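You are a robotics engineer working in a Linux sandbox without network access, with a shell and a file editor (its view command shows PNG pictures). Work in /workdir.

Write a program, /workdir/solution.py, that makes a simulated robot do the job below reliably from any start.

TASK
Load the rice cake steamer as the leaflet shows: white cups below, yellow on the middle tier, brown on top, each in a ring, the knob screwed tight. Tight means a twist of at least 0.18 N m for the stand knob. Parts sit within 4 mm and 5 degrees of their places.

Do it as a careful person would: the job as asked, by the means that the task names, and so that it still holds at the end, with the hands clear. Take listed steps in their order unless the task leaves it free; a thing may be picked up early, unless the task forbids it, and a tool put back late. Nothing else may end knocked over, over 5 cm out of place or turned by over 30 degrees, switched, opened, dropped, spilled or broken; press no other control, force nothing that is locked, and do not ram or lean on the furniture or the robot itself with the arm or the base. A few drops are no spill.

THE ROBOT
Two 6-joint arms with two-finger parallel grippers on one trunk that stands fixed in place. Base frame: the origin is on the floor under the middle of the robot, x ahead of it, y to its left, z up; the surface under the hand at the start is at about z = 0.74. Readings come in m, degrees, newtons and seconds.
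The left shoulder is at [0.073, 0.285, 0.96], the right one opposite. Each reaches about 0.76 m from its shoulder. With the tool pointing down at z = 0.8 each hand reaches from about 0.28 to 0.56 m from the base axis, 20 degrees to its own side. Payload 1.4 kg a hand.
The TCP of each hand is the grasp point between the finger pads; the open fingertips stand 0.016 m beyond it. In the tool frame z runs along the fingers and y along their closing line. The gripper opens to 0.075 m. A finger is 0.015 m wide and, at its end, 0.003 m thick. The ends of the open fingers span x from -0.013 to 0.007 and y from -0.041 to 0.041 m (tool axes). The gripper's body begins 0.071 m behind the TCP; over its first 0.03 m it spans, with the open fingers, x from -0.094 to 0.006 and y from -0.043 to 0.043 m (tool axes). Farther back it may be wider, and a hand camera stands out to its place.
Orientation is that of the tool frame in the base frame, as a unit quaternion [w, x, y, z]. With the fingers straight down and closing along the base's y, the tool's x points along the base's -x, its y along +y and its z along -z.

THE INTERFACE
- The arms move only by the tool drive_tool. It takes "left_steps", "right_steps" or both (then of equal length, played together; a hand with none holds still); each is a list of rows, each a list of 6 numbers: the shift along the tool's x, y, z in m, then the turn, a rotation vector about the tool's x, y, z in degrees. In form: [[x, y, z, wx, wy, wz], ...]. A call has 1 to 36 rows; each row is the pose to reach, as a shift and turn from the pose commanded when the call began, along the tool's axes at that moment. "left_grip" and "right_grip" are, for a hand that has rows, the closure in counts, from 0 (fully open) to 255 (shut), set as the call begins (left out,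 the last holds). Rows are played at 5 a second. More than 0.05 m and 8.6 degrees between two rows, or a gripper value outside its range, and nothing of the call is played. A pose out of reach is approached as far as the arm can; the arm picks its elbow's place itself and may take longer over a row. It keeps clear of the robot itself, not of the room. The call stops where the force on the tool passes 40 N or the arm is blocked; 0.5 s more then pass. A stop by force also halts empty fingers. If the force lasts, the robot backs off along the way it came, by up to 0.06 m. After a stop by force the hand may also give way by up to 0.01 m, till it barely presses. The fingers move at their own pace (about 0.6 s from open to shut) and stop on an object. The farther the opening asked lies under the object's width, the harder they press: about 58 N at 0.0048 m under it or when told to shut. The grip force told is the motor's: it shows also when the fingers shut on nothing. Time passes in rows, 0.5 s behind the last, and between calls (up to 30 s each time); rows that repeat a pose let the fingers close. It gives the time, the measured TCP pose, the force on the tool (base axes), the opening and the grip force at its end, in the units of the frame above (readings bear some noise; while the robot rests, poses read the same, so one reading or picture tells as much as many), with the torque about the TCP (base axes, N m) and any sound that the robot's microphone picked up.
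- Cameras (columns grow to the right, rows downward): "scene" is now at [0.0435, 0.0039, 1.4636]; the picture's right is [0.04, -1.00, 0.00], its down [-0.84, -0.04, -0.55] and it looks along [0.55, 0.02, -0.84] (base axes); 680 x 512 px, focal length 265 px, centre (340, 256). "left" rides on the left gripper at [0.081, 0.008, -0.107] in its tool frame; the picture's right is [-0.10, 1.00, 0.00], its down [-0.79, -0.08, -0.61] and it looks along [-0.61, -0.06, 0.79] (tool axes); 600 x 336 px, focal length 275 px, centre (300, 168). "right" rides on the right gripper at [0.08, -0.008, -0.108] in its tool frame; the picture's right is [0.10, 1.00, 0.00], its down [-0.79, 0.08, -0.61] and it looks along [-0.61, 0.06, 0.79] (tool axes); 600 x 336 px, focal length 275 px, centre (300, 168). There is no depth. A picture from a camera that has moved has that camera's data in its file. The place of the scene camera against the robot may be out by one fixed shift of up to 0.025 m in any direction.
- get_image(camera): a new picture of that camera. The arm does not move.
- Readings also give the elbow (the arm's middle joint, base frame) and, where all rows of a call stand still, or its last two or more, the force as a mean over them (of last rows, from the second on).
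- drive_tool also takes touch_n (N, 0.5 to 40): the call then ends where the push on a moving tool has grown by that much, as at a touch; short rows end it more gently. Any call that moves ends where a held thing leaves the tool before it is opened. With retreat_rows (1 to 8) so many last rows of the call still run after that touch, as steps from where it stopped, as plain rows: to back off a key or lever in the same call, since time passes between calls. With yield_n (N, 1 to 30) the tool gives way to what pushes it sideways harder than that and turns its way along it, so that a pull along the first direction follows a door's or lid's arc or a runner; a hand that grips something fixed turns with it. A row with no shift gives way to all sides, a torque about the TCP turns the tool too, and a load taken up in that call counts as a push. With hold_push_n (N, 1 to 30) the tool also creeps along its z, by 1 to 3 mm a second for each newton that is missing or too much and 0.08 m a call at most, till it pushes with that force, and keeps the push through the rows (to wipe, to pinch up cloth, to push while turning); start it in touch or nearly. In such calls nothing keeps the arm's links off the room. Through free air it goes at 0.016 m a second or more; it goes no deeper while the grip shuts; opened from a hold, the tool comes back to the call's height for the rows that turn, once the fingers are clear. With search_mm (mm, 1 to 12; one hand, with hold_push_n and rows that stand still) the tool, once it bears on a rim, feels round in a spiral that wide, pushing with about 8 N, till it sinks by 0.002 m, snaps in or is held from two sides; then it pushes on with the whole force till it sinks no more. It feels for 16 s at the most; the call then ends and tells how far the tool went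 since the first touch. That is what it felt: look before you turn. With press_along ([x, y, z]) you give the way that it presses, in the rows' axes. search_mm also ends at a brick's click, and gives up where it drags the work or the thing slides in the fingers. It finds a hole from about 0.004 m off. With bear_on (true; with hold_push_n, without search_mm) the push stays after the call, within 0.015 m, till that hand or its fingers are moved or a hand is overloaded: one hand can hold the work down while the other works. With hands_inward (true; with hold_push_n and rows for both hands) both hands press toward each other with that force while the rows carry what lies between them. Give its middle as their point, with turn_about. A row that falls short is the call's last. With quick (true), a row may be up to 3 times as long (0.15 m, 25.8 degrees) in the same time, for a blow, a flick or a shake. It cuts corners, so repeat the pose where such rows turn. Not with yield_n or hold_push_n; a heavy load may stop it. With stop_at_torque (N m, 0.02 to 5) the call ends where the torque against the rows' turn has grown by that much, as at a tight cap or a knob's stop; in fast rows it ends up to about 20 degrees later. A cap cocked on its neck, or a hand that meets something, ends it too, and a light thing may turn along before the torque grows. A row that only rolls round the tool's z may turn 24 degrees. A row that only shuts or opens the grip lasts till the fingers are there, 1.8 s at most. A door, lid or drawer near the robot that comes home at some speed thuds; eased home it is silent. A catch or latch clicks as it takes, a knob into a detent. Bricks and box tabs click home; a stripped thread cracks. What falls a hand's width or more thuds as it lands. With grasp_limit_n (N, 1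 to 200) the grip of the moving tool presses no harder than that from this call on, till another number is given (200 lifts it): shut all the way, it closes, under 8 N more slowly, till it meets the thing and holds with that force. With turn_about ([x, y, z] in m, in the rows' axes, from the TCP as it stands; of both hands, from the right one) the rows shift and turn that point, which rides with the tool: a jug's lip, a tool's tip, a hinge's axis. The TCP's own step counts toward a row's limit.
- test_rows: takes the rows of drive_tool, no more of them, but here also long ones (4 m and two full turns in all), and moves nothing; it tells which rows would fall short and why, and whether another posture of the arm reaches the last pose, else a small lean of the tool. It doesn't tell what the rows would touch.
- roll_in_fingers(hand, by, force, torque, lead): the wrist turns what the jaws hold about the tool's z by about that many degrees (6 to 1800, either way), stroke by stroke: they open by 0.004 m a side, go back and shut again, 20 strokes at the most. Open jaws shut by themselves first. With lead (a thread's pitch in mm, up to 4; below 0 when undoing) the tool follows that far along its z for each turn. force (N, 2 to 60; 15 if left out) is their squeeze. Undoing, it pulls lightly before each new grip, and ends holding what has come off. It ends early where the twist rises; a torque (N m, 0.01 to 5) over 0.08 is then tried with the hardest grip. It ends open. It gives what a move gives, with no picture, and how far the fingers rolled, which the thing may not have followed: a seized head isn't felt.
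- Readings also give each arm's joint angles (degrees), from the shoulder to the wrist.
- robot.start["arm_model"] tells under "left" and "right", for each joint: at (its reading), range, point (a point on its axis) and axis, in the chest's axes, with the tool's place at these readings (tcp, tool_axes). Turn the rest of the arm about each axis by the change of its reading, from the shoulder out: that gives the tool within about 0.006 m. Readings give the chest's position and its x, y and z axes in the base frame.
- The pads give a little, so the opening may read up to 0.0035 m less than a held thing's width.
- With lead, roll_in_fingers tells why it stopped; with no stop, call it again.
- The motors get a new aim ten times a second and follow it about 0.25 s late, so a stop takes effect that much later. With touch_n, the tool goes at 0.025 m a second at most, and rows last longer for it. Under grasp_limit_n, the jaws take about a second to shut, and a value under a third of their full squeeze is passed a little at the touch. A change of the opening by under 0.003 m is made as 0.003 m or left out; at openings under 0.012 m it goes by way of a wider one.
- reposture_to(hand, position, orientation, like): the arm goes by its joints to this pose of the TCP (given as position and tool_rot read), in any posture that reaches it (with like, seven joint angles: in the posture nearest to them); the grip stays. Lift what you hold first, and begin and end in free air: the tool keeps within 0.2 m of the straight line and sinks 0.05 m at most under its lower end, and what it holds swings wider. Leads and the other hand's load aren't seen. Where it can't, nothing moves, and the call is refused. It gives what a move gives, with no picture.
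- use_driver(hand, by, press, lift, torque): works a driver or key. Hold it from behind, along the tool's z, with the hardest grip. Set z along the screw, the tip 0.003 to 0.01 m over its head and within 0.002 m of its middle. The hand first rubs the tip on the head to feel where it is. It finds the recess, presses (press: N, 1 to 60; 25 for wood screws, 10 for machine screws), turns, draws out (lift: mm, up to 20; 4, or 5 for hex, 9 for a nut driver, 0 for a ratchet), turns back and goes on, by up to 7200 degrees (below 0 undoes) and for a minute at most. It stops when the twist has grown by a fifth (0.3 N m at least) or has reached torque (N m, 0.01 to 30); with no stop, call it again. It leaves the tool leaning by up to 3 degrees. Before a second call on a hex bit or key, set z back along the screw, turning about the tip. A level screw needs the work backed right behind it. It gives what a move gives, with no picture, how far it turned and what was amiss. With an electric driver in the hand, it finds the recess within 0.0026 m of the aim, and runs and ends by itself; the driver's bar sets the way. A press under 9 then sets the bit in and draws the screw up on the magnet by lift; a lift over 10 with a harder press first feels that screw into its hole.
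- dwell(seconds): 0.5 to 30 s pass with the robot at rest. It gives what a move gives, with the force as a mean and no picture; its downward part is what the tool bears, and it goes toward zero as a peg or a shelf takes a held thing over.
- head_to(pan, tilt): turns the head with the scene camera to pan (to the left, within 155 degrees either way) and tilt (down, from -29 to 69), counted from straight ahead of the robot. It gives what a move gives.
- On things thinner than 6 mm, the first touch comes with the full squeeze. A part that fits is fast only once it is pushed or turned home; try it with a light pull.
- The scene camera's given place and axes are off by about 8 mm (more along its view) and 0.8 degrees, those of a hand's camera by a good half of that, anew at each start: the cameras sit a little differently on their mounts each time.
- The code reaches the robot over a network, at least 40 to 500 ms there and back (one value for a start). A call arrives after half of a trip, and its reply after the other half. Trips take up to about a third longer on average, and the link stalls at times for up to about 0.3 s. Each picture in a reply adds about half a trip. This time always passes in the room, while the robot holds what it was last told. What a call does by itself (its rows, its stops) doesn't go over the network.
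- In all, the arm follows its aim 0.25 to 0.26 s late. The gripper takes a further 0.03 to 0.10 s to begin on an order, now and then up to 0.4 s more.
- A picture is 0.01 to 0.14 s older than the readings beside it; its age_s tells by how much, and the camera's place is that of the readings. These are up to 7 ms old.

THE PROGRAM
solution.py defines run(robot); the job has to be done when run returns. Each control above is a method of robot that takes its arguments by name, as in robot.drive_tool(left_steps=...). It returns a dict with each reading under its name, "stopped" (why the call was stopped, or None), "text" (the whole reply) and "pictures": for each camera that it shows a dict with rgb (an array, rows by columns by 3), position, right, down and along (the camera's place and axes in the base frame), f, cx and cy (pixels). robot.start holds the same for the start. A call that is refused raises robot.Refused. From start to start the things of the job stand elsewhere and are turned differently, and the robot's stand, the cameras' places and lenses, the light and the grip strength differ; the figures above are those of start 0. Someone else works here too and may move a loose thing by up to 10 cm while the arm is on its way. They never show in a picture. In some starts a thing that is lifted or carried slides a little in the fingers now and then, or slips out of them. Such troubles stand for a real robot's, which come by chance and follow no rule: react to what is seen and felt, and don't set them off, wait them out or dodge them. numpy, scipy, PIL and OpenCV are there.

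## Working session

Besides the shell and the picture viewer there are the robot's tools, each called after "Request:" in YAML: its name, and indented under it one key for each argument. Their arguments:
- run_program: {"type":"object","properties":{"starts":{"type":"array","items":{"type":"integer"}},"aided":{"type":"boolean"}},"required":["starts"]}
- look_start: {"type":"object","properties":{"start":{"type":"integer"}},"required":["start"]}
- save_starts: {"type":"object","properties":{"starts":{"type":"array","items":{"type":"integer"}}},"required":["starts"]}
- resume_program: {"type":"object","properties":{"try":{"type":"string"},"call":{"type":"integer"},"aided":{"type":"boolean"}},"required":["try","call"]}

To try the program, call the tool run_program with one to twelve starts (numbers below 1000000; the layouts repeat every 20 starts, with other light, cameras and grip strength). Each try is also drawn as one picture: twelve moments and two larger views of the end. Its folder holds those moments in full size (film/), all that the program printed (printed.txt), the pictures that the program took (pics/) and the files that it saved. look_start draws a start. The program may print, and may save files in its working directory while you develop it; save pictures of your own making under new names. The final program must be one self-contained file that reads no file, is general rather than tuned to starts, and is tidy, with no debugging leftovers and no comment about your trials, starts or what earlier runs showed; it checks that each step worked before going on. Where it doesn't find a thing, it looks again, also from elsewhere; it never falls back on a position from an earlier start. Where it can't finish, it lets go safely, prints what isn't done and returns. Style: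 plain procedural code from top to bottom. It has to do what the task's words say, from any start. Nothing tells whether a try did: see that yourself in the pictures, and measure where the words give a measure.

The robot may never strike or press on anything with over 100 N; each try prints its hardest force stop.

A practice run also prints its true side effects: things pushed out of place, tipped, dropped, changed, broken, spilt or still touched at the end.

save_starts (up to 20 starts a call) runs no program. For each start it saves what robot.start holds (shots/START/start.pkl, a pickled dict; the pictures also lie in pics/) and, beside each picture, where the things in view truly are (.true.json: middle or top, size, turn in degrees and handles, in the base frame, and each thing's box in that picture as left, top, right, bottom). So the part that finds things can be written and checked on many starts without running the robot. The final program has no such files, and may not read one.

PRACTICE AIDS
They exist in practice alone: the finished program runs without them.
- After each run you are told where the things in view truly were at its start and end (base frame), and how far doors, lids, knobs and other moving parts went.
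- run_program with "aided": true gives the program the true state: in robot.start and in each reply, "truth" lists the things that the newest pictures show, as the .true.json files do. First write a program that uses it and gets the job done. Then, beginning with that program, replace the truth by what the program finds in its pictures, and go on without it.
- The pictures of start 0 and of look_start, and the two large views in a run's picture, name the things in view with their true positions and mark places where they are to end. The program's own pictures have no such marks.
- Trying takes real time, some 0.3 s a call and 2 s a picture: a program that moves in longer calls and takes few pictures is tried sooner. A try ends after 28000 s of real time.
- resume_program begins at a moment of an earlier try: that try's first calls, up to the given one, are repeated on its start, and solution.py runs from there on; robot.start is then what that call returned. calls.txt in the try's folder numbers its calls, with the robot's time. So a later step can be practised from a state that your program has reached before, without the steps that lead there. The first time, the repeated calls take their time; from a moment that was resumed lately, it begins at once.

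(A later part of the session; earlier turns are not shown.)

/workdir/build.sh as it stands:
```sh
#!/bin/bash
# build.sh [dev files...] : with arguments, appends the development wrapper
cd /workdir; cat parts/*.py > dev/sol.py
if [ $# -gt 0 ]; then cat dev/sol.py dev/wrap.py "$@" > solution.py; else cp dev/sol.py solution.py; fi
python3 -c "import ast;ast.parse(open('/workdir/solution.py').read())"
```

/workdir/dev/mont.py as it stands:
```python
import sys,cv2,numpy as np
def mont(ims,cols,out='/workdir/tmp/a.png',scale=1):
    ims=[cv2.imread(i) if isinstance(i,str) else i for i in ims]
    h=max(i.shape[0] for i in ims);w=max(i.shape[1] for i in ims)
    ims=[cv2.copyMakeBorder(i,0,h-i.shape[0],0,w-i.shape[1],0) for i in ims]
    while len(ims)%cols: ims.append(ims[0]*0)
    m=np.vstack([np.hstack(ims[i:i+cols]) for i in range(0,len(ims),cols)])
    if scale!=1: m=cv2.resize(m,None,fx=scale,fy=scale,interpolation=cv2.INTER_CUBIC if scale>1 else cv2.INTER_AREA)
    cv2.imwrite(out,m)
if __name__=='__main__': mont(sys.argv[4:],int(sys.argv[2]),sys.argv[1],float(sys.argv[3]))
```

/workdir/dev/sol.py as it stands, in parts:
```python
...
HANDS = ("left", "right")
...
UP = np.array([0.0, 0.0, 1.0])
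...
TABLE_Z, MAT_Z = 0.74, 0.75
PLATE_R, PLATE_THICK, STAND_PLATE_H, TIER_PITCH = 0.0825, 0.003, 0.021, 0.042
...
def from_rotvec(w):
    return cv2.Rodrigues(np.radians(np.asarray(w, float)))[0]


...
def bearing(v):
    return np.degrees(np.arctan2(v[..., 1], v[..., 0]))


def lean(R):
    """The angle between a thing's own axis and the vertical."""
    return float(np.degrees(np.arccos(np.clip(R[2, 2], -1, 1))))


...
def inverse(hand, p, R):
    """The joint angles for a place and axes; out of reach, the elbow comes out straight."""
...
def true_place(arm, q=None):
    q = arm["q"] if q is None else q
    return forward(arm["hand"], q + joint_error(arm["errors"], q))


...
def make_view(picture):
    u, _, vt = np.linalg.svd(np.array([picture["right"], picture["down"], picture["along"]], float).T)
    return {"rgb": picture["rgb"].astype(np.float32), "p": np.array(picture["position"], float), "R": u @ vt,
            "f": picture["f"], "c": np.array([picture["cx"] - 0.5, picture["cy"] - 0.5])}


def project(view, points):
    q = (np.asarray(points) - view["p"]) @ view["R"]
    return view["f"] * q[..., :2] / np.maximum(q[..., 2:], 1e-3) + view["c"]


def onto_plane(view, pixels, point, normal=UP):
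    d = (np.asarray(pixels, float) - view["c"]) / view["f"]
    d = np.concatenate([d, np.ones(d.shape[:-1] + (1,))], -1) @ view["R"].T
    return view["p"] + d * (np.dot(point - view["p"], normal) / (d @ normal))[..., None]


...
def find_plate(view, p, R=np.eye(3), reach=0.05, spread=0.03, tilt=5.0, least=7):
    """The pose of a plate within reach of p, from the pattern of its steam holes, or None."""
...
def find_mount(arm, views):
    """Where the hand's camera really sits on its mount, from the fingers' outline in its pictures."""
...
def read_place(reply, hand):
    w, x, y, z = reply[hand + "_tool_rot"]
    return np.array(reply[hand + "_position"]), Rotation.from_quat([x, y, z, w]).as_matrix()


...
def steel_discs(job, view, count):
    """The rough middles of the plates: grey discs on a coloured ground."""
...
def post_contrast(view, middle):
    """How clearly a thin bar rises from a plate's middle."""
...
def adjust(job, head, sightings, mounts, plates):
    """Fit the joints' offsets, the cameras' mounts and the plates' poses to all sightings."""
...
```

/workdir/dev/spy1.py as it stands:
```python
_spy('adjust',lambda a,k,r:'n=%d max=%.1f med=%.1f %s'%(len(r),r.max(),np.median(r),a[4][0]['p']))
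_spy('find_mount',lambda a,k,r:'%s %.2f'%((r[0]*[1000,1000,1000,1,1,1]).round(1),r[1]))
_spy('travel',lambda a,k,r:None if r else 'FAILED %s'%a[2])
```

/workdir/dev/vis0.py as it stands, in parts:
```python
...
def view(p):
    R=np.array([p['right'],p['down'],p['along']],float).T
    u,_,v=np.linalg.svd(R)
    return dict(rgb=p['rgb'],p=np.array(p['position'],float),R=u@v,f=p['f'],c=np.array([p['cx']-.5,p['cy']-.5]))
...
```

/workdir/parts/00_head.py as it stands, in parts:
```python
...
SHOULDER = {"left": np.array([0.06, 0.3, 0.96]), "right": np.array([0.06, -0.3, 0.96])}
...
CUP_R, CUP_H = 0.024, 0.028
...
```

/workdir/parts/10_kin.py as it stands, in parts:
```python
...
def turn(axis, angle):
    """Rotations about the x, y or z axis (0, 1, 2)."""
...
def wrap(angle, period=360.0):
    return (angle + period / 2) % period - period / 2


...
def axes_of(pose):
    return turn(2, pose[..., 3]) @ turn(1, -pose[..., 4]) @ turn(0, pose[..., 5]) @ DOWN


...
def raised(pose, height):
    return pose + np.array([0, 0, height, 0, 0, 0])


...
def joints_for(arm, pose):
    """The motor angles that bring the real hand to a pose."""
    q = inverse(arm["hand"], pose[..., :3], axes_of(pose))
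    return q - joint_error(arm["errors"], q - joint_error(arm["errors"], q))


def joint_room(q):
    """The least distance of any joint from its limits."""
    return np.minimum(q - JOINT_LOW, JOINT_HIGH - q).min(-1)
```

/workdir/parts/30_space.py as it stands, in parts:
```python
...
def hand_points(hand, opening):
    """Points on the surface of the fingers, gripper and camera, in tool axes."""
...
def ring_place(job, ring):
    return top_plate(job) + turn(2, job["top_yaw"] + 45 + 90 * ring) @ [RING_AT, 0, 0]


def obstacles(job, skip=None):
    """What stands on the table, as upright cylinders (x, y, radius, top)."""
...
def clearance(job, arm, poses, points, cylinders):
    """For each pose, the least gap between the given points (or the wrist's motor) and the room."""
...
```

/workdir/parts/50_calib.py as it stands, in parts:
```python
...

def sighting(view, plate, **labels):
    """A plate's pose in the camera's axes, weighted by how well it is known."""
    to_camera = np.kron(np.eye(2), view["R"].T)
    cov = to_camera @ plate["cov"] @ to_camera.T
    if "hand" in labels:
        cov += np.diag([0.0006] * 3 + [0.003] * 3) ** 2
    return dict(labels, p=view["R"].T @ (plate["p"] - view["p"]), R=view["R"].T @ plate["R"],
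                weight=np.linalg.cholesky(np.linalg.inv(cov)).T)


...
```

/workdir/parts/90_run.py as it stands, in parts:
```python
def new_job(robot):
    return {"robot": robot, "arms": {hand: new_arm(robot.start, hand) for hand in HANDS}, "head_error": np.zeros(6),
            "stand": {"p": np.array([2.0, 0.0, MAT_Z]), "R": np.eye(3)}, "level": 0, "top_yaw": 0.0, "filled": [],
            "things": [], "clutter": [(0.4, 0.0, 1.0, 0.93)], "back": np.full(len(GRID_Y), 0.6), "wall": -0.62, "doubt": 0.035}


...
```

Request:
run_program:
  starts: [0,1,2,3]
  aided: true

```text
start 0: the program ran to its end; ended at 13 s after 6 calls; force stops 0; side effects: none; picture: runs/006_start0/film.png
truly, at the start (base frame, m): steamer stand middle [0.515, -0.005, 0.829], turned -89.0 degrees; white batter cup middle [0.414, -0.318, 0.764], turned -163.0 degrees; white batter cup middle [0.489, -0.157, 0.764], turned 21.0 degrees; white batter cup middle [0.594, -0.228, 0.764], turned 91.0 degrees; white batter cup middle [0.596, -0.308, 0.764], turned 91.0 degrees; steamer tier middle [0.566, 0.197, 0.771], turned -69.0 degrees; yellow batter cup middle [0.598, -0.416, 0.764], turned -60.0 degrees; yellow batter cup middle [0.514, -0.414, 0.764], turned 53.0 degrees; yellow batter cup middle [0.517, -0.234, 0.764], turned 30.0 degrees; yellow batter cup middle [0.501, -0.31, 0.764], turned 91.0 degrees; steamer tier middle [0.42, 0.411, 0.771], turned -5.0 degrees; brown batter cup middle [0.365, -0.409, 0.764], turned 99.0 degrees; brown batter cup middle [0.37, 0.029, 0.764], turned 85.0 degrees; brown batter cup middle [0.593, -0.148, 0.764], turned 91.0 degrees; brown batter cup middle [0.37, -0.235, 0.764], turned -164.0 degrees; stand knob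 middle [0.351, -0.075, 0.762], turned 66.0 degrees
truly, at the end (base frame, m): steamer stand middle [0.515, -0.005, 0.829], turned -89.0 degrees; white batter cup middle [0.414, -0.318, 0.764], turned -163.0 degrees; white batter cup middle [0.489, -0.157, 0.764], turned 21.0 degrees; white batter cup middle [0.594, -0.228, 0.764], turned 91.0 degrees; white batter cup middle [0.596, -0.308, 0.764], turned 91.0 degrees; steamer tier middle [0.566, 0.197, 0.771], turned -69.0 degrees; yellow batter cup middle [0.598, -0.416, 0.764], turned -60.0 degrees; yellow batter cup middle [0.514, -0.414, 0.764], turned 53.0 degrees; yellow batter cup middle [0.517, -0.234, 0.764], turned 30.0 degrees; yellow batter cup middle [0.501, -0.31, 0.764], turned 91.0 degrees; steamer tier middle [0.42, 0.411, 0.771], turned -5.0 degrees; brown batter cup middle [0.365, -0.409, 0.764], turned 99.0 degrees; brown batter cup middle [0.37, 0.029, 0.764], turned 85.0 degrees; brown batter cup middle [0.593, -0.148, 0.764], turned 91.0 degrees; brown batter cup middle [0.37, -0.235, 0.764], turned -164.0 degrees; stand knob middle [0.351, -0.075, 0.762], turned 66.0 degrees
Traceback (most recent call last):
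  File "solution.py", line 819, in run
    try: (globals().get('dev_main') or _main)(_proxy(robot))
         ~~~~~~~~~~~~~~~~~~~~~~~~~~~~~~~~~~~~^^^^^^^^^^^^^^^
  File "solution.py", line 780, in run
    ok = calibrate(job)
  File "solution.py", line 745, in calibrate
    sightings.append(sighting(head, seen, plate=index))
                     ~~~~~~~~^^^^^^^^^^^^^^^^^^^^^^^^^
TypeError: sighting() got multiple values for argument 'plate'

start 1: the program ran to its end; ended at 12 s after 6 calls; force stops 0; side effects: none; picture: runs/006_start1/film.png
truly, at the start (base frame, m): steamer stand middle [0.534, 0.192, 0.829], turned -2.0 degrees; white batter cup middle [0.34, -0.09, 0.764], turned 8.0 degrees; white batter cup middle [0.365, 0.046, 0.764], turned 32.0 degrees; white batter cup middle [0.604, -0.035, 0.764], turned 171.0 degrees; white batter cup middle [0.642, -0.144, 0.764], turned 18.0 degrees; steamer tier middle [0.559, 0.404, 0.771], turned -69.0 degrees; yellow batter cup middle [0.427, -0.208, 0.764], turned -5.0 degrees; yellow batter cup middle [0.496, -0.183, 0.764], turned 91.0 degrees; yellow batter cup middle [0.509, -0.033, 0.764], turned 171.0 degrees; yellow batter cup middle [0.495, -0.103, 0.764], turned 91.0 degrees; steamer tier middle [0.406, 0.535, 0.771], turned -49.0 degrees; brown batter cup middle [0.342, -0.184, 0.764], turned 18.0 degrees; brown batter cup middle [0.363, 0.167, 0.764], turned 152.0 degrees; brown batter cup middle [0.561, 0.059, 0.764], turned -44.0 degrees; brown batter cup middle [0.398, -0.025, 0.764], turned 91.0 degrees; stand knob middle [0.375, 0.311, 0.762], turned 157.0 degrees
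truly, at the end (base frame, m): steamer stand middle [0.534, 0.192, 0.829], turned -2.0 degrees; white batter cup middle [0.34, -0.09, 0.764], turned 8.0 degrees; white batter cup middle [0.365, 0.046, 0.764], turned 32.0 degrees; white batter cup middle [0.604, -0.035, 0.764], turned 171.0 degrees; white batter cup middle [0.642, -0.144, 0.764], turned 18.0 degrees; steamer tier middle [0.559, 0.404, 0.771], turned -69.0 degrees; yellow batter cup middle [0.427, -0.208, 0.764], turned -5.0 degrees; yellow batter cup middle [0.496, -0.183, 0.764], turned 91.0 degrees; yellow batter cup middle [0.509, -0.033, 0.764], turned 171.0 degrees; yellow batter cup middle [0.495, -0.103, 0.764], turned 91.0 degrees; steamer tier middle [0.406, 0.535, 0.771], turned -49.0 degrees; brown batter cup middle [0.342, -0.184, 0.764], turned 18.0 degrees; brown batter cup middle [0.363, 0.167, 0.764], turned 152.0 degrees; brown batter cup middle [0.561, 0.059, 0.764], turned -44.0 degrees; brown batter cup middle [0.398, -0.025, 0.764], turned 91.0 degrees; stand knob middle [0.375, 0.311, 0.762], turned 157.0 degrees
Traceback (most recent call last):
  File "solution.py", line 819, in run
    try: (globals().get('dev_main') or _main)(_proxy(robot))
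         ~~~~~~~~~~~~~~~~~~~~~~~~~~~~~~~~~~~~^^^^^^^^^^^^^^^
  File "solution.py", line 780, in run
    ok = calibrate(job)
  File "solution.py", line 745, in calibrate
    sightings.append(sighting(head, seen, plate=index))
                     ~~~~~~~~^^^^^^^^^^^^^^^^^^^^^^^^^
TypeError: sighting() got multiple values for argument 'plate'

start 2: the program ran to its end; ended at 11 s after 6 calls; force stops 0; side effects: none; picture: runs/006_start2/film.png
truly, at the start (base frame, m): steamer stand middle [0.365, 0.053, 0.829], turned -90.0 degrees; white batter cup middle [0.232, -0.249, 0.764], turned -62.0 degrees; white batter cup middle [0.224, 0.08, 0.764], turned -98.0 degrees; white batter cup middle [0.44, -0.172, 0.764], turned 90.0 degrees; white batter cup middle [0.446, -0.275, 0.764], turned -169.0 degrees; steamer tier middle [0.42, 0.253, 0.771], turned -70.0 degrees; yellow batter cup middle [0.472, -0.363, 0.764], turned -91.0 degrees; yellow batter cup middle [0.345, -0.332, 0.764], turned 90.0 degrees; yellow batter cup middle [0.344, -0.404, 0.754], turned 22.0 degrees; yellow batter cup middle [0.348, -0.228, 0.764], turned 132.0 degrees; steamer tier middle [0.27, 0.388, 0.771], turned -50.0 degrees; brown batter cup middle [0.213, -0.367, 0.764], turned -13.0 degrees; brown batter cup middle [0.316, -0.118, 0.764], turned 178.0 degrees; brown batter cup middle [0.47, -0.093, 0.764], turned 175.0 degrees; brown batter cup middle [0.21, -0.167, 0.764], turned -144.0 degrees; stand knob middle [0.236, 0.182, 0.762], turned -102.0 degrees
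truly, at the end (base frame, m): steamer stand middle [0.365, 0.053, 0.829], turned -90.0 degrees; white batter cup middle [0.232, -0.249, 0.764], turned -62.0 degrees; white batter cup middle [0.224, 0.08, 0.764], turned -98.0 degrees; white batter cup middle [0.44, -0.172, 0.764], turned 90.0 degrees; white batter cup middle [0.446, -0.275, 0.764], turned -169.0 degrees; steamer tier middle [0.42, 0.253, 0.771], turned -70.0 degrees; yellow batter cup middle [0.472, -0.363, 0.764], turned -91.0 degrees; yellow batter cup middle [0.345, -0.332, 0.764], turned 90.0 degrees; yellow batter cup middle [0.344, -0.404, 0.754], turned 22.0 degrees; yellow batter cup middle [0.348, -0.228, 0.764], turned 132.0 degrees; steamer tier middle [0.27, 0.388, 0.771], turned -50.0 degrees; brown batter cup middle [0.213, -0.367, 0.764], turned -13.0 degrees; brown batter cup middle [0.316, -0.118, 0.764], turned 178.0 degrees; brown batter cup middle [0.47, -0.093, 0.764], turned 175.0 degrees; brown batter cup middle [0.21, -0.167, 0.764], turned -144.0 degrees; stand knob middle [0.236, 0.182, 0.762], turned -102.0 degrees
Traceback (most recent call last):
  File "solution.py", line 819, in run
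    try: (globals().get('dev_main') or _main)(_proxy(robot))
         ~~~~~~~~~~~~~~~~~~~~~~~~~~~~~~~~~~~~^^^^^^^^^^^^^^^
  File "solution.py", line 780, in run
    ok = calibrate(job)
  File "solution.py", line 745, in calibrate
    sightings.append(sighting(head, seen, plate=index))
                     ~~~~~~~~^^^^^^^^^^^^^^^^^^^^^^^^^
TypeError: sighting() got multiple values for argument 'plate'

start 3: the program ran to its end; ended at 10 s after 6 calls; force stops 0; side effects: none; picture: runs/006_start3/film.png
truly, at the start (base frame, m): steamer stand middle [0.515, 0.053, 0.829], turned -90.0 degrees; white batter cup middle [0.4, -0.252, 0.764], turned 90.0 degrees; white batter cup middle [0.374, -0.036, 0.764], turned -165.0 degrees; white batter cup middle [0.59, -0.172, 0.764], turned 90.0 degrees; white batter cup middle [0.59, -0.252, 0.764], turned 90.0 degrees; steamer tier middle [0.57, 0.253, 0.771], turned -70.0 degrees; yellow batter cup middle [0.565, -0.342, 0.764], turned -155.0 degrees; yellow batter cup middle [0.49, -0.316, 0.764], turned -174.0 degrees; yellow batter cup middle [0.495, -0.172, 0.764], turned 90.0 degrees; yellow batter cup middle [0.482, -0.246, 0.764], turned -65.0 degrees; steamer tier middle [0.432, 0.486, 0.771], turned 22.0 degrees; brown batter cup middle [0.405, -0.36, 0.764], turned 78.0 degrees; brown batter cup middle [0.495, -0.092, 0.764], turned 90.0 degrees; brown batter cup middle [0.588, -0.08, 0.764], turned -99.0 degrees; brown batter cup middle [0.385, -0.177, 0.764], turned -26.0 degrees; stand knob middle [0.335, 0.23, 0.762], turned -168.0 degrees
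truly, at the end (base frame, m): steamer stand middle [0.515, 0.053, 0.829], turned -90.0 degrees; white batter cup middle [0.4, -0.252, 0.764], turned 90.0 degrees; white batter cup middle [0.374, -0.036, 0.764], turned -165.0 degrees; white batter cup middle [0.59, -0.172, 0.764], turned 90.0 degrees; white batter cup middle [0.59, -0.252, 0.764], turned 90.0 degrees; steamer tier middle [0.57, 0.253, 0.771], turned -70.0 degrees; yellow batter cup middle [0.565, -0.342, 0.764], turned -155.0 degrees; yellow batter cup middle [0.49, -0.316, 0.764], turned -174.0 degrees; yellow batter cup middle [0.495, -0.172, 0.764], turned 90.0 degrees; yellow batter cup middle [0.482, -0.246, 0.764], turned -65.0 degrees; steamer tier middle [0.432, 0.486, 0.771], turned 22.0 degrees; brown batter cup middle [0.405, -0.36, 0.764], turned 78.0 degrees; brown batter cup middle [0.495, -0.092, 0.764], turned 90.0 degrees; brown batter cup middle [0.588, -0.08, 0.764], turned -99.0 degrees; brown batter cup middle [0.385, -0.177, 0.764], turned -26.0 degrees; stand knob middle [0.335, 0.23, 0.762], turned -168.0 degrees
Traceback (most recent call last):
  File "solution.py", line 819, in run
    try: (globals().get('dev_main') or _main)(_proxy(robot))
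         ~~~~~~~~~~~~~~~~~~~~~~~~~~~~~~~~~~~~^^^^^^^^^^^^^^^
  File "solution.py", line 780, in run
    ok = calibrate(job)
  File "solution.py", line 745, in calibrate
    sightings.append(sighting(head, seen, plate=index))
                     ~~~~~~~~^^^^^^^^^^^^^^^^^^^^^^^^^
TypeError: sighting() got multiple values for argument 'plate'
```

```bash
cd /workdir; python3 - <<'E'
s=open('parts/50_calib.py').read()
s=s.replace('''def sighting(view, plate, **labels):''','''def sighting(view, found, **labels):''').replace('''cov = to_camera @ plate["cov"] @ to_camera.T''','''cov = to_camera @ found["cov"] @ to_camera.T''').replace('''p=view["R"].T @ (plate["p"] - view["p"]), R=view["R"].T @ plate["R"],''','''p=view["R"].T @ (found["p"] - view["p"]), R=view["R"].T @ found["R"],''')
open('parts/50_calib.py','w').write(s)
E
./build.sh dev/spy1.py
```

```text
(no output)
```

Request:
run_program:
  starts: [0]
  aided: true

```text
start 0: the program ran to its end; ended at 82 s after 40 calls; force stops 0; side effects: none; picture: runs/007_start0/film.png
truly, at the start (base frame, m): steamer stand middle [0.515, -0.005, 0.829], turned -89.0 degrees; white batter cup middle [0.414, -0.318, 0.764], turned -163.0 degrees; white batter cup middle [0.489, -0.157, 0.764], turned 21.0 degrees; white batter cup middle [0.594, -0.228, 0.764], turned 91.0 degrees; white batter cup middle [0.596, -0.308, 0.764], turned 91.0 degrees; steamer tier middle [0.566, 0.197, 0.771], turned -69.0 degrees; yellow batter cup middle [0.598, -0.416, 0.764], turned -60.0 degrees; yellow batter cup middle [0.514, -0.414, 0.764], turned 53.0 degrees; yellow batter cup middle [0.517, -0.234, 0.764], turned 30.0 degrees; yellow batter cup middle [0.501, -0.31, 0.764], turned 91.0 degrees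; steamer tier middle [0.42, 0.411, 0.771], turned -5.0 degrees; brown batter cup middle [0.365, -0.409, 0.764], turned 99.0 degrees; brown batter cup middle [0.37, 0.029, 0.764], turned 85.0 degrees; brown batter cup middle [0.593, -0.148, 0.764], turned 91.0 degrees; brown batter cup middle [0.37, -0.235, 0.764], turned -164.0 degrees; stand knob middle [0.351, -0.075, 0.762], turned 66.0 degrees
truly, at the end (base frame, m): steamer stand middle [0.515, -0.005, 0.829], turned -89.0 degrees; white batter cup middle [0.414, -0.318, 0.764], turned -163.0 degrees; white batter cup middle [0.489, -0.157, 0.764], turned 21.0 degrees; white batter cup middle [0.594, -0.228, 0.764], turned 91.0 degrees; white batter cup middle [0.596, -0.308, 0.764], turned 91.0 degrees; steamer tier middle [0.566, 0.197, 0.771], turned -69.0 degrees; yellow batter cup middle [0.598, -0.416, 0.764], turned -60.0 degrees; yellow batter cup middle [0.514, -0.414, 0.764], turned 53.0 degrees; yellow batter cup middle [0.517, -0.234, 0.764], turned 30.0 degrees; yellow batter cup middle [0.501, -0.31, 0.764], turned 91.0 degrees; steamer tier middle [0.42, 0.411, 0.771], turned -5.0 degrees; brown batter cup middle [0.365, -0.409, 0.764], turned 99.0 degrees; brown batter cup middle [0.37, 0.029, 0.764], turned 85.0 degrees; brown batter cup middle [0.593, -0.148, 0.764], turned 91.0 degrees; brown batter cup middle [0.37, -0.235, 0.764], turned -164.0 degrees; stand knob middle [0.351, -0.075, 0.762], turned 66.0 degrees
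  [26] find_mount [-4.6 -3.2 -2.3 -0.1 -0.2  0.2] 0.47 (0.2s)
  [39] find_mount [-8.  -4.1  4.2 -0.1  0.   0.2] 0.67 (0.2s)
  [39] adjust n=19 max=10.4 med=2.3 [0.5063 0.0107 0.7713] (1.0s)
calibrated True
```

View /workdir/runs/007_start0/film.png

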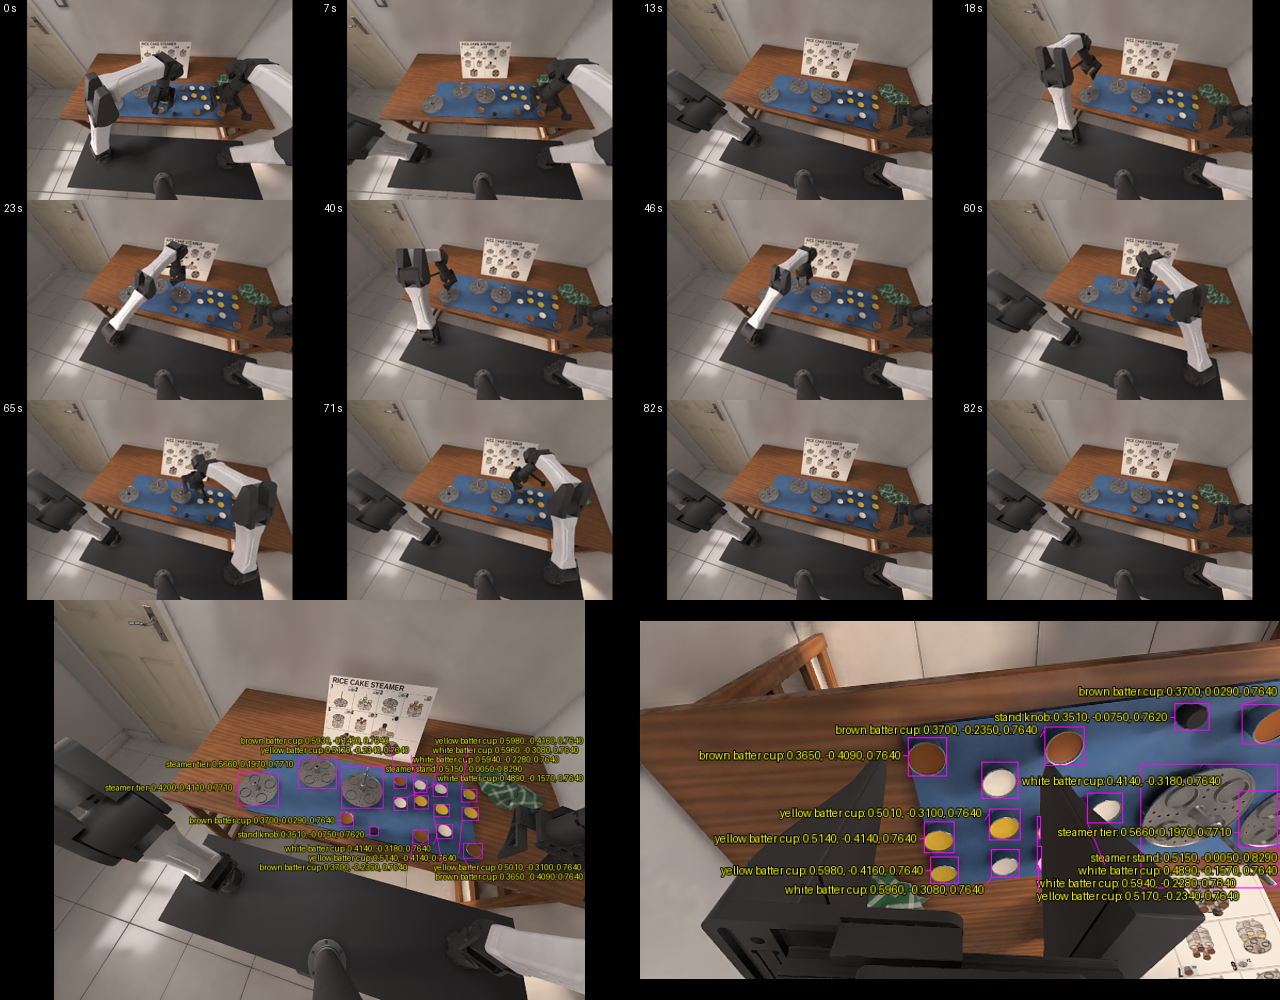

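```bash
cd /workdir; cat runs/007_start0/calls.txt | cut -c1-150 | head -50; ls runs/007_start0/pics
```

```text
1 1.0 s reposture_to
2 6.8 s drive_tool
3 8.1 s reposture_to
4 10.5 s drive_tool
5 12.2 s head_to
6 12.7 s get_image
7 17.7 s drive_tool
8 21.1 s drive_tool
9 21.6 s get_image
10 22.4 s get_image
11 23.1 s get_image
12 26.9 s drive_tool
13 27.4 s get_image
14 28.1 s get_image
15 31.2 s drive_tool
16 31.7 s get_image
17 34.7 s drive_tool
18 35.2 s get_image
19 36.0 s get_image
20 40.5 s drive_tool
21 41.0 s get_image
22 41.8 s get_image
23 46.2 s drive_tool
24 46.7 s get_image
25 47.5 s get_image
26 54.3 s drive_tool
27 59.8 s drive_tool
28 60.3 s get_image
29 61.0 s get_image
30 64.5 s drive_tool
31 65.0 s get_image
32 65.7 s get_image
33 69.2 s drive_tool
34 69.8 s get_image
35 70.5 s get_image
36 73.9 s drive_tool
37 74.4 s get_image
38 75.2 s get_image
39 80.1 s drive_tool
40 81.8 s get_image
000_left.json
000_left.png
000_right.json
000_right.png
000_scene.json
000_scene.png
008_scene.json
008_scene.png
012_left.json
012_left.png
013_left.json
013_left.png
014_left.json
014_left.png
017_left.json
017_left.png
018_left.json
018_left.png
021_left.json
021_left.png
023_left.json
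023_left.png
024_left.json
024_left.png
027_left.json
027_left.png
028_left.json
028_left.png
031_left.json
031_left.png
032_left.json
032_left.png
037_right.json
037_right.png
038_right.json
038_right.png
040_right.json
040_right.png
042_right.json
042_right.png
044_right.json
044_right.png
045_right.json
045_right.png
048_right.json
048_right.png
049_right.json
049_right.png
052_scene.json
052_scene.png
```

```bash
cd /workdir; cat > dev/u2.py <<'E'
import sys,pickle,glob,json,cv2,numpy as np
sys.path.insert(0,'/workdir/dev')
from mont import mont
from sol import *
np.set_printoptions(precision=4,suppress=True,linewidth=170)
def load(run):
    f=sorted(glob.glob(f'/workdir/runs/{run}*/log.pkl'))[0]
    return pickle.load(open(f,'rb'))
def entry_view(L,i):
    """calibrated view and job state of log entry i (0-based)"""
    n,k,r,st=L['log'][i];job=pickle.loads(st);job['mat']=L['mat'];cam=k['camera']
    v=make_view(r['pictures'][cam])
    if cam=='scene':
        return dict(v,p=v['p']+job['head_error'][:3],R=from_rotvec(job['head_error'][3:])@v['R']),job
    arm=job['arms'][cam];place,axes=arm['told_mount'];R=v['R']@axes.T;p=v['p']-R@place
    arm['q']=v['q']=inverse(cam,p,R);p,R=true_place(arm)
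    return dict(v,p=p+R@arm['mount'][0],R=R@arm['mount'][1]),job
def bgr(v): return np.clip(v['rgb'],0,255).astype(np.uint8)[...,::-1].copy()
def images(L,cam=None): return [i for i,e in enumerate(L['log']) if e[0]=='get_image' and (cam is None or e[1]['camera']==cam or (cam=='hand' and e[1]['camera']!='scene'))]
E
cat > dev/t9.py <<'E'
from u2 import *
L=load('007')
for i,(n,k,r,st) in enumerate(L['log']):
    if n=='drive_tool':
        h='left' if 'left_steps' in k else 'right'
        q=inverse(h,*read_place(r,h));print(i,'drive',len(k[h+'_steps']),r['time_s'],q.round(2))
    if n=='get_image' and k['camera']!='scene':
        v,job=entry_view(L,i);print(i,'   img',(v['q']-q).round(2),'aim-q',(job['arms'][h]['aim']-v['q']).round(2),r['pictures'][h].get('age_s'))
job=pickle.loads(L['end'])
for h,a in job['arms'].items(): print(h,a['errors'],a['lag'])
print(job['head_error'],job['stand'],[t['p'] for t in job['things']])
E
cd dev; python3 t9.py
```

```text
1 drive 24 6.8 [ 81.73  -3.48 105.99  77.79   1.04  -2.03]
3 drive 7 10.5 [-18.83  -5.93 108.41  77.92  -0.33   8.73]
6 drive 17 17.7 [ 10.99  28.78  77.47  62.6   -6.81 -32.49]
7 drive 12 21.1 [-25.37  59.09  31.57  75.34 -15.76 -50.97]
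8    img [ 0.02  0.86 -1.62  0.66  0.15 -0.03] aim-q [-0.08  0.87 -0.53  1.8  -0.86 -0.45] 0.044
9    img [ 0.04  0.77 -1.81  0.49  0.13 -0.08] aim-q [-0.11  0.97 -0.34  1.97 -0.84 -0.4 ] 0.046
10    img [ 0.05  0.82 -1.9   0.53  0.13 -0.08] aim-q [-0.11  0.92 -0.24  1.93 -0.84 -0.39] 0.039
11 drive 11 26.9 [-33.63  45.31  59.3   56.38   0.49   0.93]
12    img [0.06 0.15 0.18 0.2  0.01 0.02] aim-q [-0.24 -2.51  2.02 -1.53  0.47  0.44] 0.041
13    img [0.06 0.12 0.2  0.2  0.01 0.02] aim-q [-0.23 -2.48  2.   -1.53  0.47  0.43] 0.023
14 drive 8 31.2 [-39.12  52.19  44.46  66.69  11.55  34.75]
15    img [-0.   -0.18  0.44 -0.31 -0.08 -0.01] aim-q [-0.41  1.32 -0.96  0.67  0.92  0.72] 0.026
16 drive 8 34.7 [-33.67  44.26  61.46  55.34   0.33   0.75]
17    img [ 0.09  0.06 -0.05  0.04 -0.07 -0.17] aim-q [ 0.27 -1.67  0.41 -0.52 -0.69 -0.36] 0.049
18    img [ 0.09  0.06 -0.07  0.06 -0.07 -0.17] aim-q [ 0.27 -1.67  0.43 -0.54 -0.69 -0.36] 0.021
19 drive 15 40.5 [ 15.64  29.18  94.65  51.77  -8.66 -61.75]
20    img [-0.04  0.28 -0.37  0.17  0.08 -0.02] aim-q [ 0.25 -2.29  1.73 -0.78  0.29 -0.58] 0.033
21    img [-0.04  0.26 -0.34  0.16  0.08 -0.03] aim-q [ 0.25 -2.27  1.7  -0.77  0.29 -0.58] 0.045
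22 drive 15 46.2 [-18.23  60.65  40.63  65.51  15.29  48.9 ]
23    img [-0.07 -0.28  0.55 -0.25 -0.04  0.08] aim-q [-0.12  1.28 -0.84  0.55  0.85  0.84] 0.047
24    img [-0.07 -0.29  0.57 -0.26 -0.04  0.08] aim-q [-0.12  1.28 -0.85  0.56  0.85  0.84] 0.039
25 drive 27 54.3 [ 81.18  -3.25 105.91  77.83   0.13  -1.32]
26 drive 21 59.8 [ 38.6   55.5   38.31  73.27 -15.9  -51.62]
27    img [ 0.04 -0.05 -0.29  0.31 -0.04 -0.09] aim-q [-0.13  2.2  -2.31  1.4  -0.76 -0.88] 0.031
28    img [ 0.04 -0.05 -0.3   0.32 -0.04 -0.1 ] aim-q [-0.13  2.19 -2.3   1.39 -0.76 -0.88] 0.034
29 drive 10 64.5 [30.78 40.46 68.34 52.08 -0.03 -0.82]
30    img [ 0.07  0.3  -0.58  0.23 -0.15 -0.03] aim-q [-0.26 -1.95  0.91 -0.39  0.63  0.73] 0.046
31    img [ 0.07  0.3  -0.6   0.25 -0.15 -0.03] aim-q [-0.26 -1.95  0.93 -0.41  0.63  0.73] 0.042
32 drive 10 69.2 [22.47 52.69 43.63 70.79 15.67 50.88]
33    img [ 0.19  0.71 -1.37  0.53 -0.05 -0.13] aim-q [-0.62 -0.1   1.79 -0.38  0.84  0.96] 0.044
34    img [ 0.17  0.73 -1.42  0.56 -0.05 -0.12] aim-q [-0.6  -0.13  1.84 -0.41  0.84  0.94] 0.05
35 drive 10 73.9 [30.92 40.36 67.76 52.73 -0.39 -0.64]
36    img [ 0.04  0.38 -0.7   0.25 -0.35 -0.17] aim-q [ 0.22 -2.16  1.52 -0.97 -0.21 -0.61] 0.023
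37    img [ 0.04  0.38 -0.69  0.25 -0.35 -0.17] aim-q [ 0.22 -2.16  1.52 -0.97 -0.21 -0.61] 0.025
38 drive 17 80.1 [-18.81  -5.55 106.94  78.7   -0.14   8.94]
left [ 1.8352  0.3665 -0.1962  5.1235 -0.1286 -5.4162  0.7572  0.4156] [[-0.2536 -1.4211 -0.8827 -0.6793 -0.7181 -0.5989]
 [ 0.356   0.9841  1.0676  0.561   0.7222  0.7018]]
right [ 0.4249 -0.0622  0.6977 -0.1409  3.6793  0.7352 -0.1079  0.3002] [[-0.3118 -1.2077 -1.1687 -0.5207 -0.6648 -0.7428]
 [ 0.2919  0.9768  0.8396  0.6052  0.681   0.6575]]
[-0.0228  0.0163  0.0126 -0.4283  1.5497  2.1759] {'kind': 'tier', 'p': array([0.5063, 0.0107, 0.7713]), 'R': array([[ 0.9986, -0.0522,  0.0012],
       [ 0.0522,  0.9986, -0.0001],
       [-0.0012,  0.0002,  1.    ]])} [array([0.3963, 0.425 , 0.7546]), array([0.5505, 0.2143, 0.7529])]
```

```bash
cd /workdir; cat > dev/t10.py <<'E'
from u2 import *
import sol,time
def truth_plates(L):
    T={}
    for e in [L['start']]+[e[2] for e in L['log']]:
        for t in e.get('truth',[]):
            if 'steamer' in t['name']:
                c=np.array(t['centre']);T[(t['name'],round(c[1],1))]=(c,t['yaw'])
    return T
L=load(sys.argv[1])
T=truth_plates(L);print(T)
im=images(L)
head,job=entry_view(L,im[0])
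job['back']=pickle.loads(L['end'])['back']
middles=steel_discs(job,head,3);middles.sort(key=lambda m:-post_contrast(head,m))
plates=[];S=[]
for index,middle in enumerate(middles):
    p=onto_plane(head,project(head,middle),UP*(MAT_Z+(PLATE_THICK if index else STAND_PLATE_H)))
    plates.append({"kind":"tier","p":p,"R":np.eye(3)});seen=find_plate(head,p,reach=0.02)
    print('head',index,p,seen and (seen['holes'],seen['p'],bearing(seen['R'][:,0]),lean(seen['R'])))
    if seen: S.append(sighting(head,seen,plate=index));plates[-1]['R']=seen['R']
V={h:[make_view(L['start']['pictures'][h])] for h in HANDS}
for i in images(L,'hand'):
    if L['log'][i+1][0]=='get_image' and L['log'][i+1][1]==L['log'][i][1]: continue
    v,_=entry_view(L,i);h=L['log'][i][1]['camera'];V[h].append(v)
    for n,pl in enumerate(plates):
        seen=find_plate(v,pl['p'],reach=0.08,least=9)
        if seen: S.append(sighting(v,seen,plate=n,hand=h,q=v['q']));print(i,h,n,seen['holes'],seen['p'],'%.1f %.1f'%(bearing(seen['R'][:,0]),lean(seen['R'])),np.sqrt(np.diag(seen['cov']))*[1e3,1e3,1e3,57,57,57])
M={h:find_mount(job['arms'][h],V[h])[0] for h in HANDS}
pickle.dump((job,head,S,M,plates),open('/workdir/tmp/S.pkl','wb'))
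for _ in range(3):
    r=adjust(job,head,S,M,plates);print(r.round(1));print([ (p['p'],bearing(p['R'][:,0]).round(1)) for p in plates]);print([a['errors'] for a in job['arms'].values()],job['head_error'])
E
cd dev; python3 t10.py 007
```

```text
{('steamer stand', np.float64(-0.0)): (array([ 0.515, -0.005,  0.829]), -89.0), ('steamer tier', np.float64(0.2)): (array([0.566, 0.197, 0.771]), -69.0), ('steamer tier', np.float64(0.4)): (array([0.42 , 0.411, 0.771]), -5.0)}
head 0 [ 0.5499 -0.0154  0.771 ] (14, array([ 0.5414, -0.0188,  0.7788]), np.float64(0.8939992134792776), 0.7865268929513073)
head 1 [0.4541 0.3937 0.753 ] (15, array([0.4505, 0.3966, 0.7598]), np.float64(-5.695441987617726), 1.715409387335959)
head 2 [0.6076 0.1816 0.753 ] (12, array([0.6031, 0.1839, 0.7511]), np.float64(20.898851806923226), 2.4011469640910184)
10 left 0 17 [ 0.535  -0.0186  0.7791] 6.3 3.5 [0.0528 0.2076 0.2285 0.1463 0.1121 0.0679]
13 left 0 20 [ 0.5227 -0.0183  0.7813] 6.7 5.5 [0.1228 0.1012 0.1802 0.1209 0.1181 0.0685]
15 left 0 15 [ 0.5192 -0.0251  0.778 ] 6.6 6.4 [0.167  0.0512 0.2153 0.1357 0.1685 0.0848]
15 left 2 15 [0.5532 0.1777 0.745 ] 26.6 6.4 [0.2201 0.1991 0.2601 0.1133 0.1326 0.0747]
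18 left 0 20 [ 0.5237 -0.0161  0.7816] 6.9 5.5 [0.1257 0.101  0.1802 0.1193 0.1171 0.0683]
21 left 1 12 [0.4234 0.4262 0.7526] 0.2 4.0 [0.1167 0.1152 0.3726 0.2351 0.2521 0.0836]
21 left 2 16 [0.5899 0.2273 0.7573] 26.8 4.0 [0.3745 0.4342 0.3232 0.1428 0.1302 0.1125]
24 left 2 15 [0.5747 0.1838 0.7533] 26.8 6.5 [0.1219 0.0865 0.1787 0.1414 0.1316 0.0957]
28 right 0 15 [ 0.516  -0.0012  0.7784] 1.0 3.5 [0.1614 0.0587 0.2163 0.1511 0.1671 0.0958]
28 right 2 16 [0.5688 0.1989 0.755 ] 21.0 3.5 [0.2268 0.1825 0.2534 0.1111 0.1128 0.0543]
31 right 0 20 [ 0.5136 -0.0072  0.7749] 0.7 3.1 [0.1166 0.0985 0.1822 0.1062 0.1117 0.0591]
31 right 2 13 [0.5669 0.1925 0.751 ] 20.7 3.1 [0.3158 0.5865 0.4281 0.1364 0.1946 0.1137]
34 right 0 16 [ 0.5148 -0.0146  0.7681] 1.2 3.2 [0.0498 0.2037 0.2399 0.1438 0.1096 0.065 ]
34 right 2 16 [0.5665 0.1862 0.7412] 21.1 3.2 [0.1922 0.8912 0.5644 0.1612 0.171  0.1216]
37 right 0 20 [ 0.5128 -0.0055  0.7747] 0.9 3.2 [0.1165 0.1008 0.1867 0.1087 0.114  0.0598]
37 right 2 13 [0.5655 0.1943 0.7504] 20.8 3.3 [0.3163 0.5977 0.4409 0.1401 0.1986 0.1153]
[ 2.7  1.7  1.4 10.4  1.7  2.8  2.   3.9  1.9  3.5  3.8  2.2  3.7  0.8  1.6  2.3  1.7  3.6  3. ]
[(array([0.5063, 0.0107, 0.7713]), np.float64(3.0)), (array([0.3963, 0.425 , 0.7546]), np.float64(-3.4)), (array([0.5505, 0.2143, 0.7529]), np.float64(23.0))]
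[array([ 1.8351,  0.3666, -0.1962,  5.1234, -0.1287, -5.4162,  0.7569,  0.4158]), array([ 0.4248, -0.0627,  0.6984, -0.1412,  3.6793,  0.7352, -0.1076,  0.3   ])] [-0.0228  0.0163  0.0126 -0.4284  1.5496  2.1757]
[ 2.7  1.7  1.4 10.4  1.7  2.8  2.   3.9  1.9  3.5  3.8  2.2  3.7  0.8  1.6  2.3  1.7  3.6  3. ]
[(array([0.5063, 0.0107, 0.7713]), np.float64(3.0)), (array([0.3963, 0.425 , 0.7546]), np.float64(-3.4)), (array([0.5505, 0.2143, 0.7529]), np.float64(23.0))]
[array([ 1.835 ,  0.3663, -0.1959,  5.1232, -0.1286, -5.4163,  0.7571,  0.4158]), array([ 0.4249, -0.0629,  0.6987, -0.1413,  3.6792,  0.7353, -0.1077,  0.2999])] [-0.0228  0.0163  0.0126 -0.4283  1.5496  2.1757]
[ 2.7  1.7  1.4 10.4  1.7  2.8  2.   3.9  1.9  3.5  3.8  2.2  3.7  0.8  1.6  2.3  1.7  3.6  3. ]
[(array([0.5063, 0.0107, 0.7713]), np.float64(3.0)), (array([0.3963, 0.425 , 0.7546]), np.float64(-3.4)), (array([0.5505, 0.2143, 0.7529]), np.float64(23.0))]
[array([ 1.8352,  0.3662, -0.1956,  5.1231, -0.1286, -5.4166,  0.757 ,  0.4156]), array([ 0.4249, -0.0624,  0.698 , -0.1411,  3.6793,  0.7355, -0.1079,  0.3001])] [-0.0228  0.0163  0.0126 -0.4283  1.5497  2.1759]
```

```bash
cd /workdir; cat > parts/60_plan.py <<'E'
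# ---------------------------------------------------------------- choosing a grip

GRIP_POINT = np.array([-0.002, 0.0, 0.004])
TILTS, HEADINGS = np.arange(-35, 46, 5.0), np.arange(-135, 136, 7.5)


def pose_at(point, angles, tool_point=GRIP_POINT):
    """The poses with these angles that put a point of the tool at a point of the room."""
    angles = np.asarray(angles, float)
    R = axes_of(np.concatenate([np.zeros(angles.shape), angles], -1))
    return np.concatenate([point - R @ tool_point, angles], -1)


def rate_poses(job, arm, poses, points, skip=None, lift=0.035):
    """A mark for each working pose, from its room to move and its gap to other things; under 0 is unfit."""
    marks = np.full(len(poses), -9.0)
    room = np.minimum(joint_room(joints_for(arm, poses)), joint_room(joints_for(arm, raised(poses, lift))) + 1)
    fit = room > 0
    if fit.any():
        gap = clearance(job, arm, poses[fit], points, obstacles(job, skip))
        marks[fit] = np.minimum(np.minimum(room[fit] / 10, 1), np.minimum((gap - 0.002) / 0.01, 1))
    return marks


def cup_grips(job, arm, rim, skip=None, opening=0.066):
    """For each tilt, the best pose for taking or leaving a cup whose rim is at this place, and its mark."""
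    toward = bearing(rim - SHOULDER[arm["hand"]])
    tilt, heading = [grid.ravel() for grid in np.meshgrid(TILTS, HEADINGS, indexing="ij")]
    poses = pose_at(rim - 0.006 * UP, np.c_[toward + heading, tilt, 0 * tilt])
    marks = rate_poses(job, arm, poses, hand_points(arm["hand"], opening), skip)
    marks = (marks * np.where(marks > 0, 1 - abs(heading) / 900 - abs(tilt) / 200, 1)).reshape(len(TILTS), -1)
    best = marks.argmax(1) + np.arange(len(TILTS)) * len(HEADINGS)
    return poses[best], marks.max(1)


E
./build.sh; cat > dev/t11.py <<'E'
from u2 import *
import time
def truth_job(s):
    st=pickle.load(open(f'/workdir/shots/{s}/start.pkl','rb'))
    import types
    job=new_job(types.SimpleNamespace(start=st));job['clutter']=[]
    T={}
    for f in glob.glob(f'/workdir/shots/{s}/**/*.true.json',recursive=True):
        d=json.load(open(f))
        for t in (d if isinstance(d,list) else d['things']): T[(t['name'],tuple(t['centre']))]=t
    for t in T.values():
        c=np.array(t['centre']);n=t['name']
        if n=='steamer stand': job['stand']={'p':np.r_[c[:2],0.771],'R':turn(2,t['yaw'])};job['top_yaw']=t['yaw']%90
        elif 'tier' in n: job['things'].append(dict(kind='tier',p=np.r_[c[:2],0.753],R=turn(2,t['yaw'])))
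        elif 'cup' in n: job['things'].append(dict(kind='cup',colour=n.split()[0],p=c+UP*0.014,R=np.eye(3)))
        elif 'knob' in n: job['things'].append(dict(kind='knob',p=c+UP*0.0125,R=np.eye(3)))
    job['back'][:]=job['stand']['p'][0]+0.19;job['wall']=job['stand']['p'][1]-0.78
    return job
if __name__=='__main__':
  for s in range(20):
    job=truth_job(s)
    if job['stand']['p'][0]>1: print(s,'no stand');continue
    out=[]
    for lv in range(3):
        job['level']=lv;o=''
        for ring in range(4):
            job['filled']=[r for r in range(4) if r!=ring]
            best=[]
            for h in HANDS:
                P,m=cup_grips(job,job['arms'][h],ring_place(job,ring)+UP*CUP_H);i=m.argmax()
                best.append((m[i],h[0],P[i][4],wrap(P[i][3]-bearing(P[i][:3]-SHOULDER[h]))))
            o+=' %.1f%s(%d,%d)'%max(best)
        out.append(o)
    print(s,job['stand']['p'][:2],int(job['top_yaw']),'|'.join(out))
E
cd dev; python3 t11.py
```

```text
0 [ 0.515 -0.005] 1  0.2l(-10,120) 0.4r(0,112) 0.4r(0,-105) 0.2r(-10,-120)| 0.2l(-15,120) 0.4l(0,112) 0.4r(0,-105) 0.2r(-15,-120)| 0.1l(-25,120) 0.3l(-5,112) 0.3r(0,-112) 0.1r(25,-22)
1 [0.534 0.192] 88  0.4l(0,82) 0.4l(0,-60) 0.2l(15,0) 0.4l(0,90)| 0.4l(0,82) 0.4l(0,-60) 0.2l(15,0) 0.4l(0,112)| 0.4l(0,-45) 0.4l(0,-75) 0.2l(-10,120) 0.2l(-10,112)
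2 [0.365 0.053] 0  0.4l(0,22) 0.4r(0,22) 0.4l(0,-30) 0.4l(0,0)| 0.4l(0,22) 0.4r(0,52) 0.4l(0,-30) 0.4l(0,0)| 0.4l(0,22) 0.4l(0,0) 0.4r(0,0) 0.4l(0,-45)
3 [0.515 0.053] 0  0.4l(0,112) 0.4l(0,105) 0.4l(0,-75) 0.1l(25,7)| 0.2l(-10,112) 0.4l(0,105) 0.4l(0,-97) 0.1l(25,0)| 0.2l(-15,120) 0.4l(0,105) 0.3l(-5,-112) 0.1l(30,0)
4 [0.369 0.057] 1  0.4l(0,22) 0.4r(0,22) 0.4l(0,-30) 0.4l(0,0)| 0.4l(0,22) 0.4r(0,60) 0.4l(0,-30) 0.4l(0,0)| 0.4l(0,22) 0.4l(0,0) 0.4r(0,0) 0.4l(0,-52)
5 [0.451 0.15 ] 89  0.4l(0,97) 0.4l(0,-52) 0.4l(0,0) 0.4l(0,0)| 0.4l(0,97) 0.4l(0,-52) 0.4l(0,30) 0.4l(0,0)| 0.4l(0,0) 0.4l(0,45) 0.4l(0,-82) 0.4l(0,45)
6 [0.558 0.196] 1  0.3l(-5,112) 0.4l(0,90) 0.4l(0,-60) 0.1l(20,-7)| 0.2l(-10,112) 0.4l(0,90) 0.4l(0,-67) 0.1l(20,0)| 0.1l(20,0) 0.4l(0,90) 0.4l(0,-105) 0.1l(25,0)
7 [0.418 0.157] 0  0.4l(0,0) 0.4l(0,97) 0.4l(0,-45) 0.4l(0,0)| 0.4l(0,0) 0.4l(0,97) 0.4l(0,-45) 0.4l(0,0)| 0.4l(0,0) 0.4l(0,0) 0.4l(0,-45) 0.4l(0,-15)
8 [0.415 0.053] 0  0.4l(0,15) 0.4r(0,75) 0.4l(0,-37) 0.4l(0,-37)| 0.4l(0,15) 0.4r(0,97) 0.4l(0,-37) 0.4l(0,-67)| 0.4l(0,45) 0.4l(0,0) 0.4l(0,-37) 0.3r(-5,-112)
9 [0.365 0.053] 0  0.4l(0,22) 0.4r(0,22) 0.4l(0,-30) 0.4l(0,0)| 0.4l(0,22) 0.4r(0,52) 0.4l(0,-30) 0.4l(0,0)| 0.4l(0,22) 0.4l(0,0) 0.4r(0,0) 0.4l(0,-45)
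10 [0.468 0.062] 0  0.4l(0,45) 0.4l(0,105) 0.4l(0,-37) 0.2r(-10,-120)| 0.4l(0,75) 0.4l(0,105) 0.4l(0,-37) 0.2l(15,0)| 0.4l(0,-112) 0.4l(0,0) 0.4l(0,-75) 0.1l(20,0)
11 [0.378 0.058] 5  0.4l(0,22) 0.4r(0,30) 0.4l(0,-30) 0.4l(0,0)| 0.4l(0,22) 0.4r(0,60) 0.4l(0,-30) 0.4l(0,0)| 0.4l(0,22) 0.4l(0,0) 0.4r(0,0) 0.4l(0,-60)
12 [0.465 0.253] 0  0.4l(0,0) 0.4l(0,82) 0.4l(0,-67) 0.4l(0,0)| 0.4l(0,0) 0.4l(0,82) 0.4l(0,-67) 0.4l(0,0)| 0.4l(0,45) 0.4l(0,-15) 0.4l(0,30) 0.4l(0,-60)
13 [0.415 0.103] 0  0.4l(0,7) 0.4l(0,105) 0.4l(0,-37) 0.4l(0,0)| 0.4l(0,7) 0.4l(0,105) 0.4l(0,-37) 0.4l(0,0)| 0.4l(0,7) 0.4l(0,0) 0.4l(0,-37) 0.4l(0,-67)
14 [0.468 0.143] 7  0.4l(0,7) 0.4l(0,105) 0.4l(0,-45) 0.4l(0,-45)| 0.4l(0,7) 0.4l(0,105) 0.4l(0,-45) 0.4l(0,-75)| 0.4l(0,67) 0.4l(0,0) 0.4l(0,-45) 0.2l(10,0)
15 [0.507 0.059] 2  0.4l(0,97) 0.4l(0,105) 0.4l(0,-60) 0.1l(20,-7)| 0.3l(-5,112) 0.4l(0,105) 0.4l(0,-90) 0.1l(25,-7)| 0.2l(-10,120) 0.4l(0,105) 0.3l(-5,-112) 0.1l(25,0)
16 [0.514 0.096] 0  0.4l(0,90) 0.4l(0,97) 0.4l(0,-45) 0.1l(20,0)| 0.3l(0,112) 0.4l(0,97) 0.4l(0,-67) 0.1l(20,0)| 0.2l(-10,-120) 0.4l(0,97) 0.4l(0,-105) 0.1l(25,0)
17 [0.515 0.103] 0  0.4l(0,90) 0.4l(0,97) 0.4l(0,-45) 0.1l(20,0)| 0.4l(0,112) 0.4l(0,97) 0.4l(0,-60) 0.1l(20,0)| 0.2l(-10,-112) 0.4l(0,-52) 0.4l(0,-105) 0.1l(25,0)
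18 [0.465 0.053] 0  0.4l(0,45) 0.4l(0,105) 0.4l(0,-37) 0.2r(-10,-112)| 0.4l(0,75) 0.4l(0,105) 0.4l(0,-37) 0.2r(-10,-120)| 0.4l(0,-112) 0.4l(0,0) 0.4l(0,-82) 0.2r(-15,-120)
19 [0.53  0.138] 89  0.4l(0,90) 0.4l(0,-52) 0.1l(20,0) 0.4l(0,97)| 0.4l(0,90) 0.4l(0,-52) 0.1l(20,0) 0.3l(-5,112)| 0.4l(0,90) 0.4l(0,-97) 0.1l(25,0) 0.2l(-10,-120)
```

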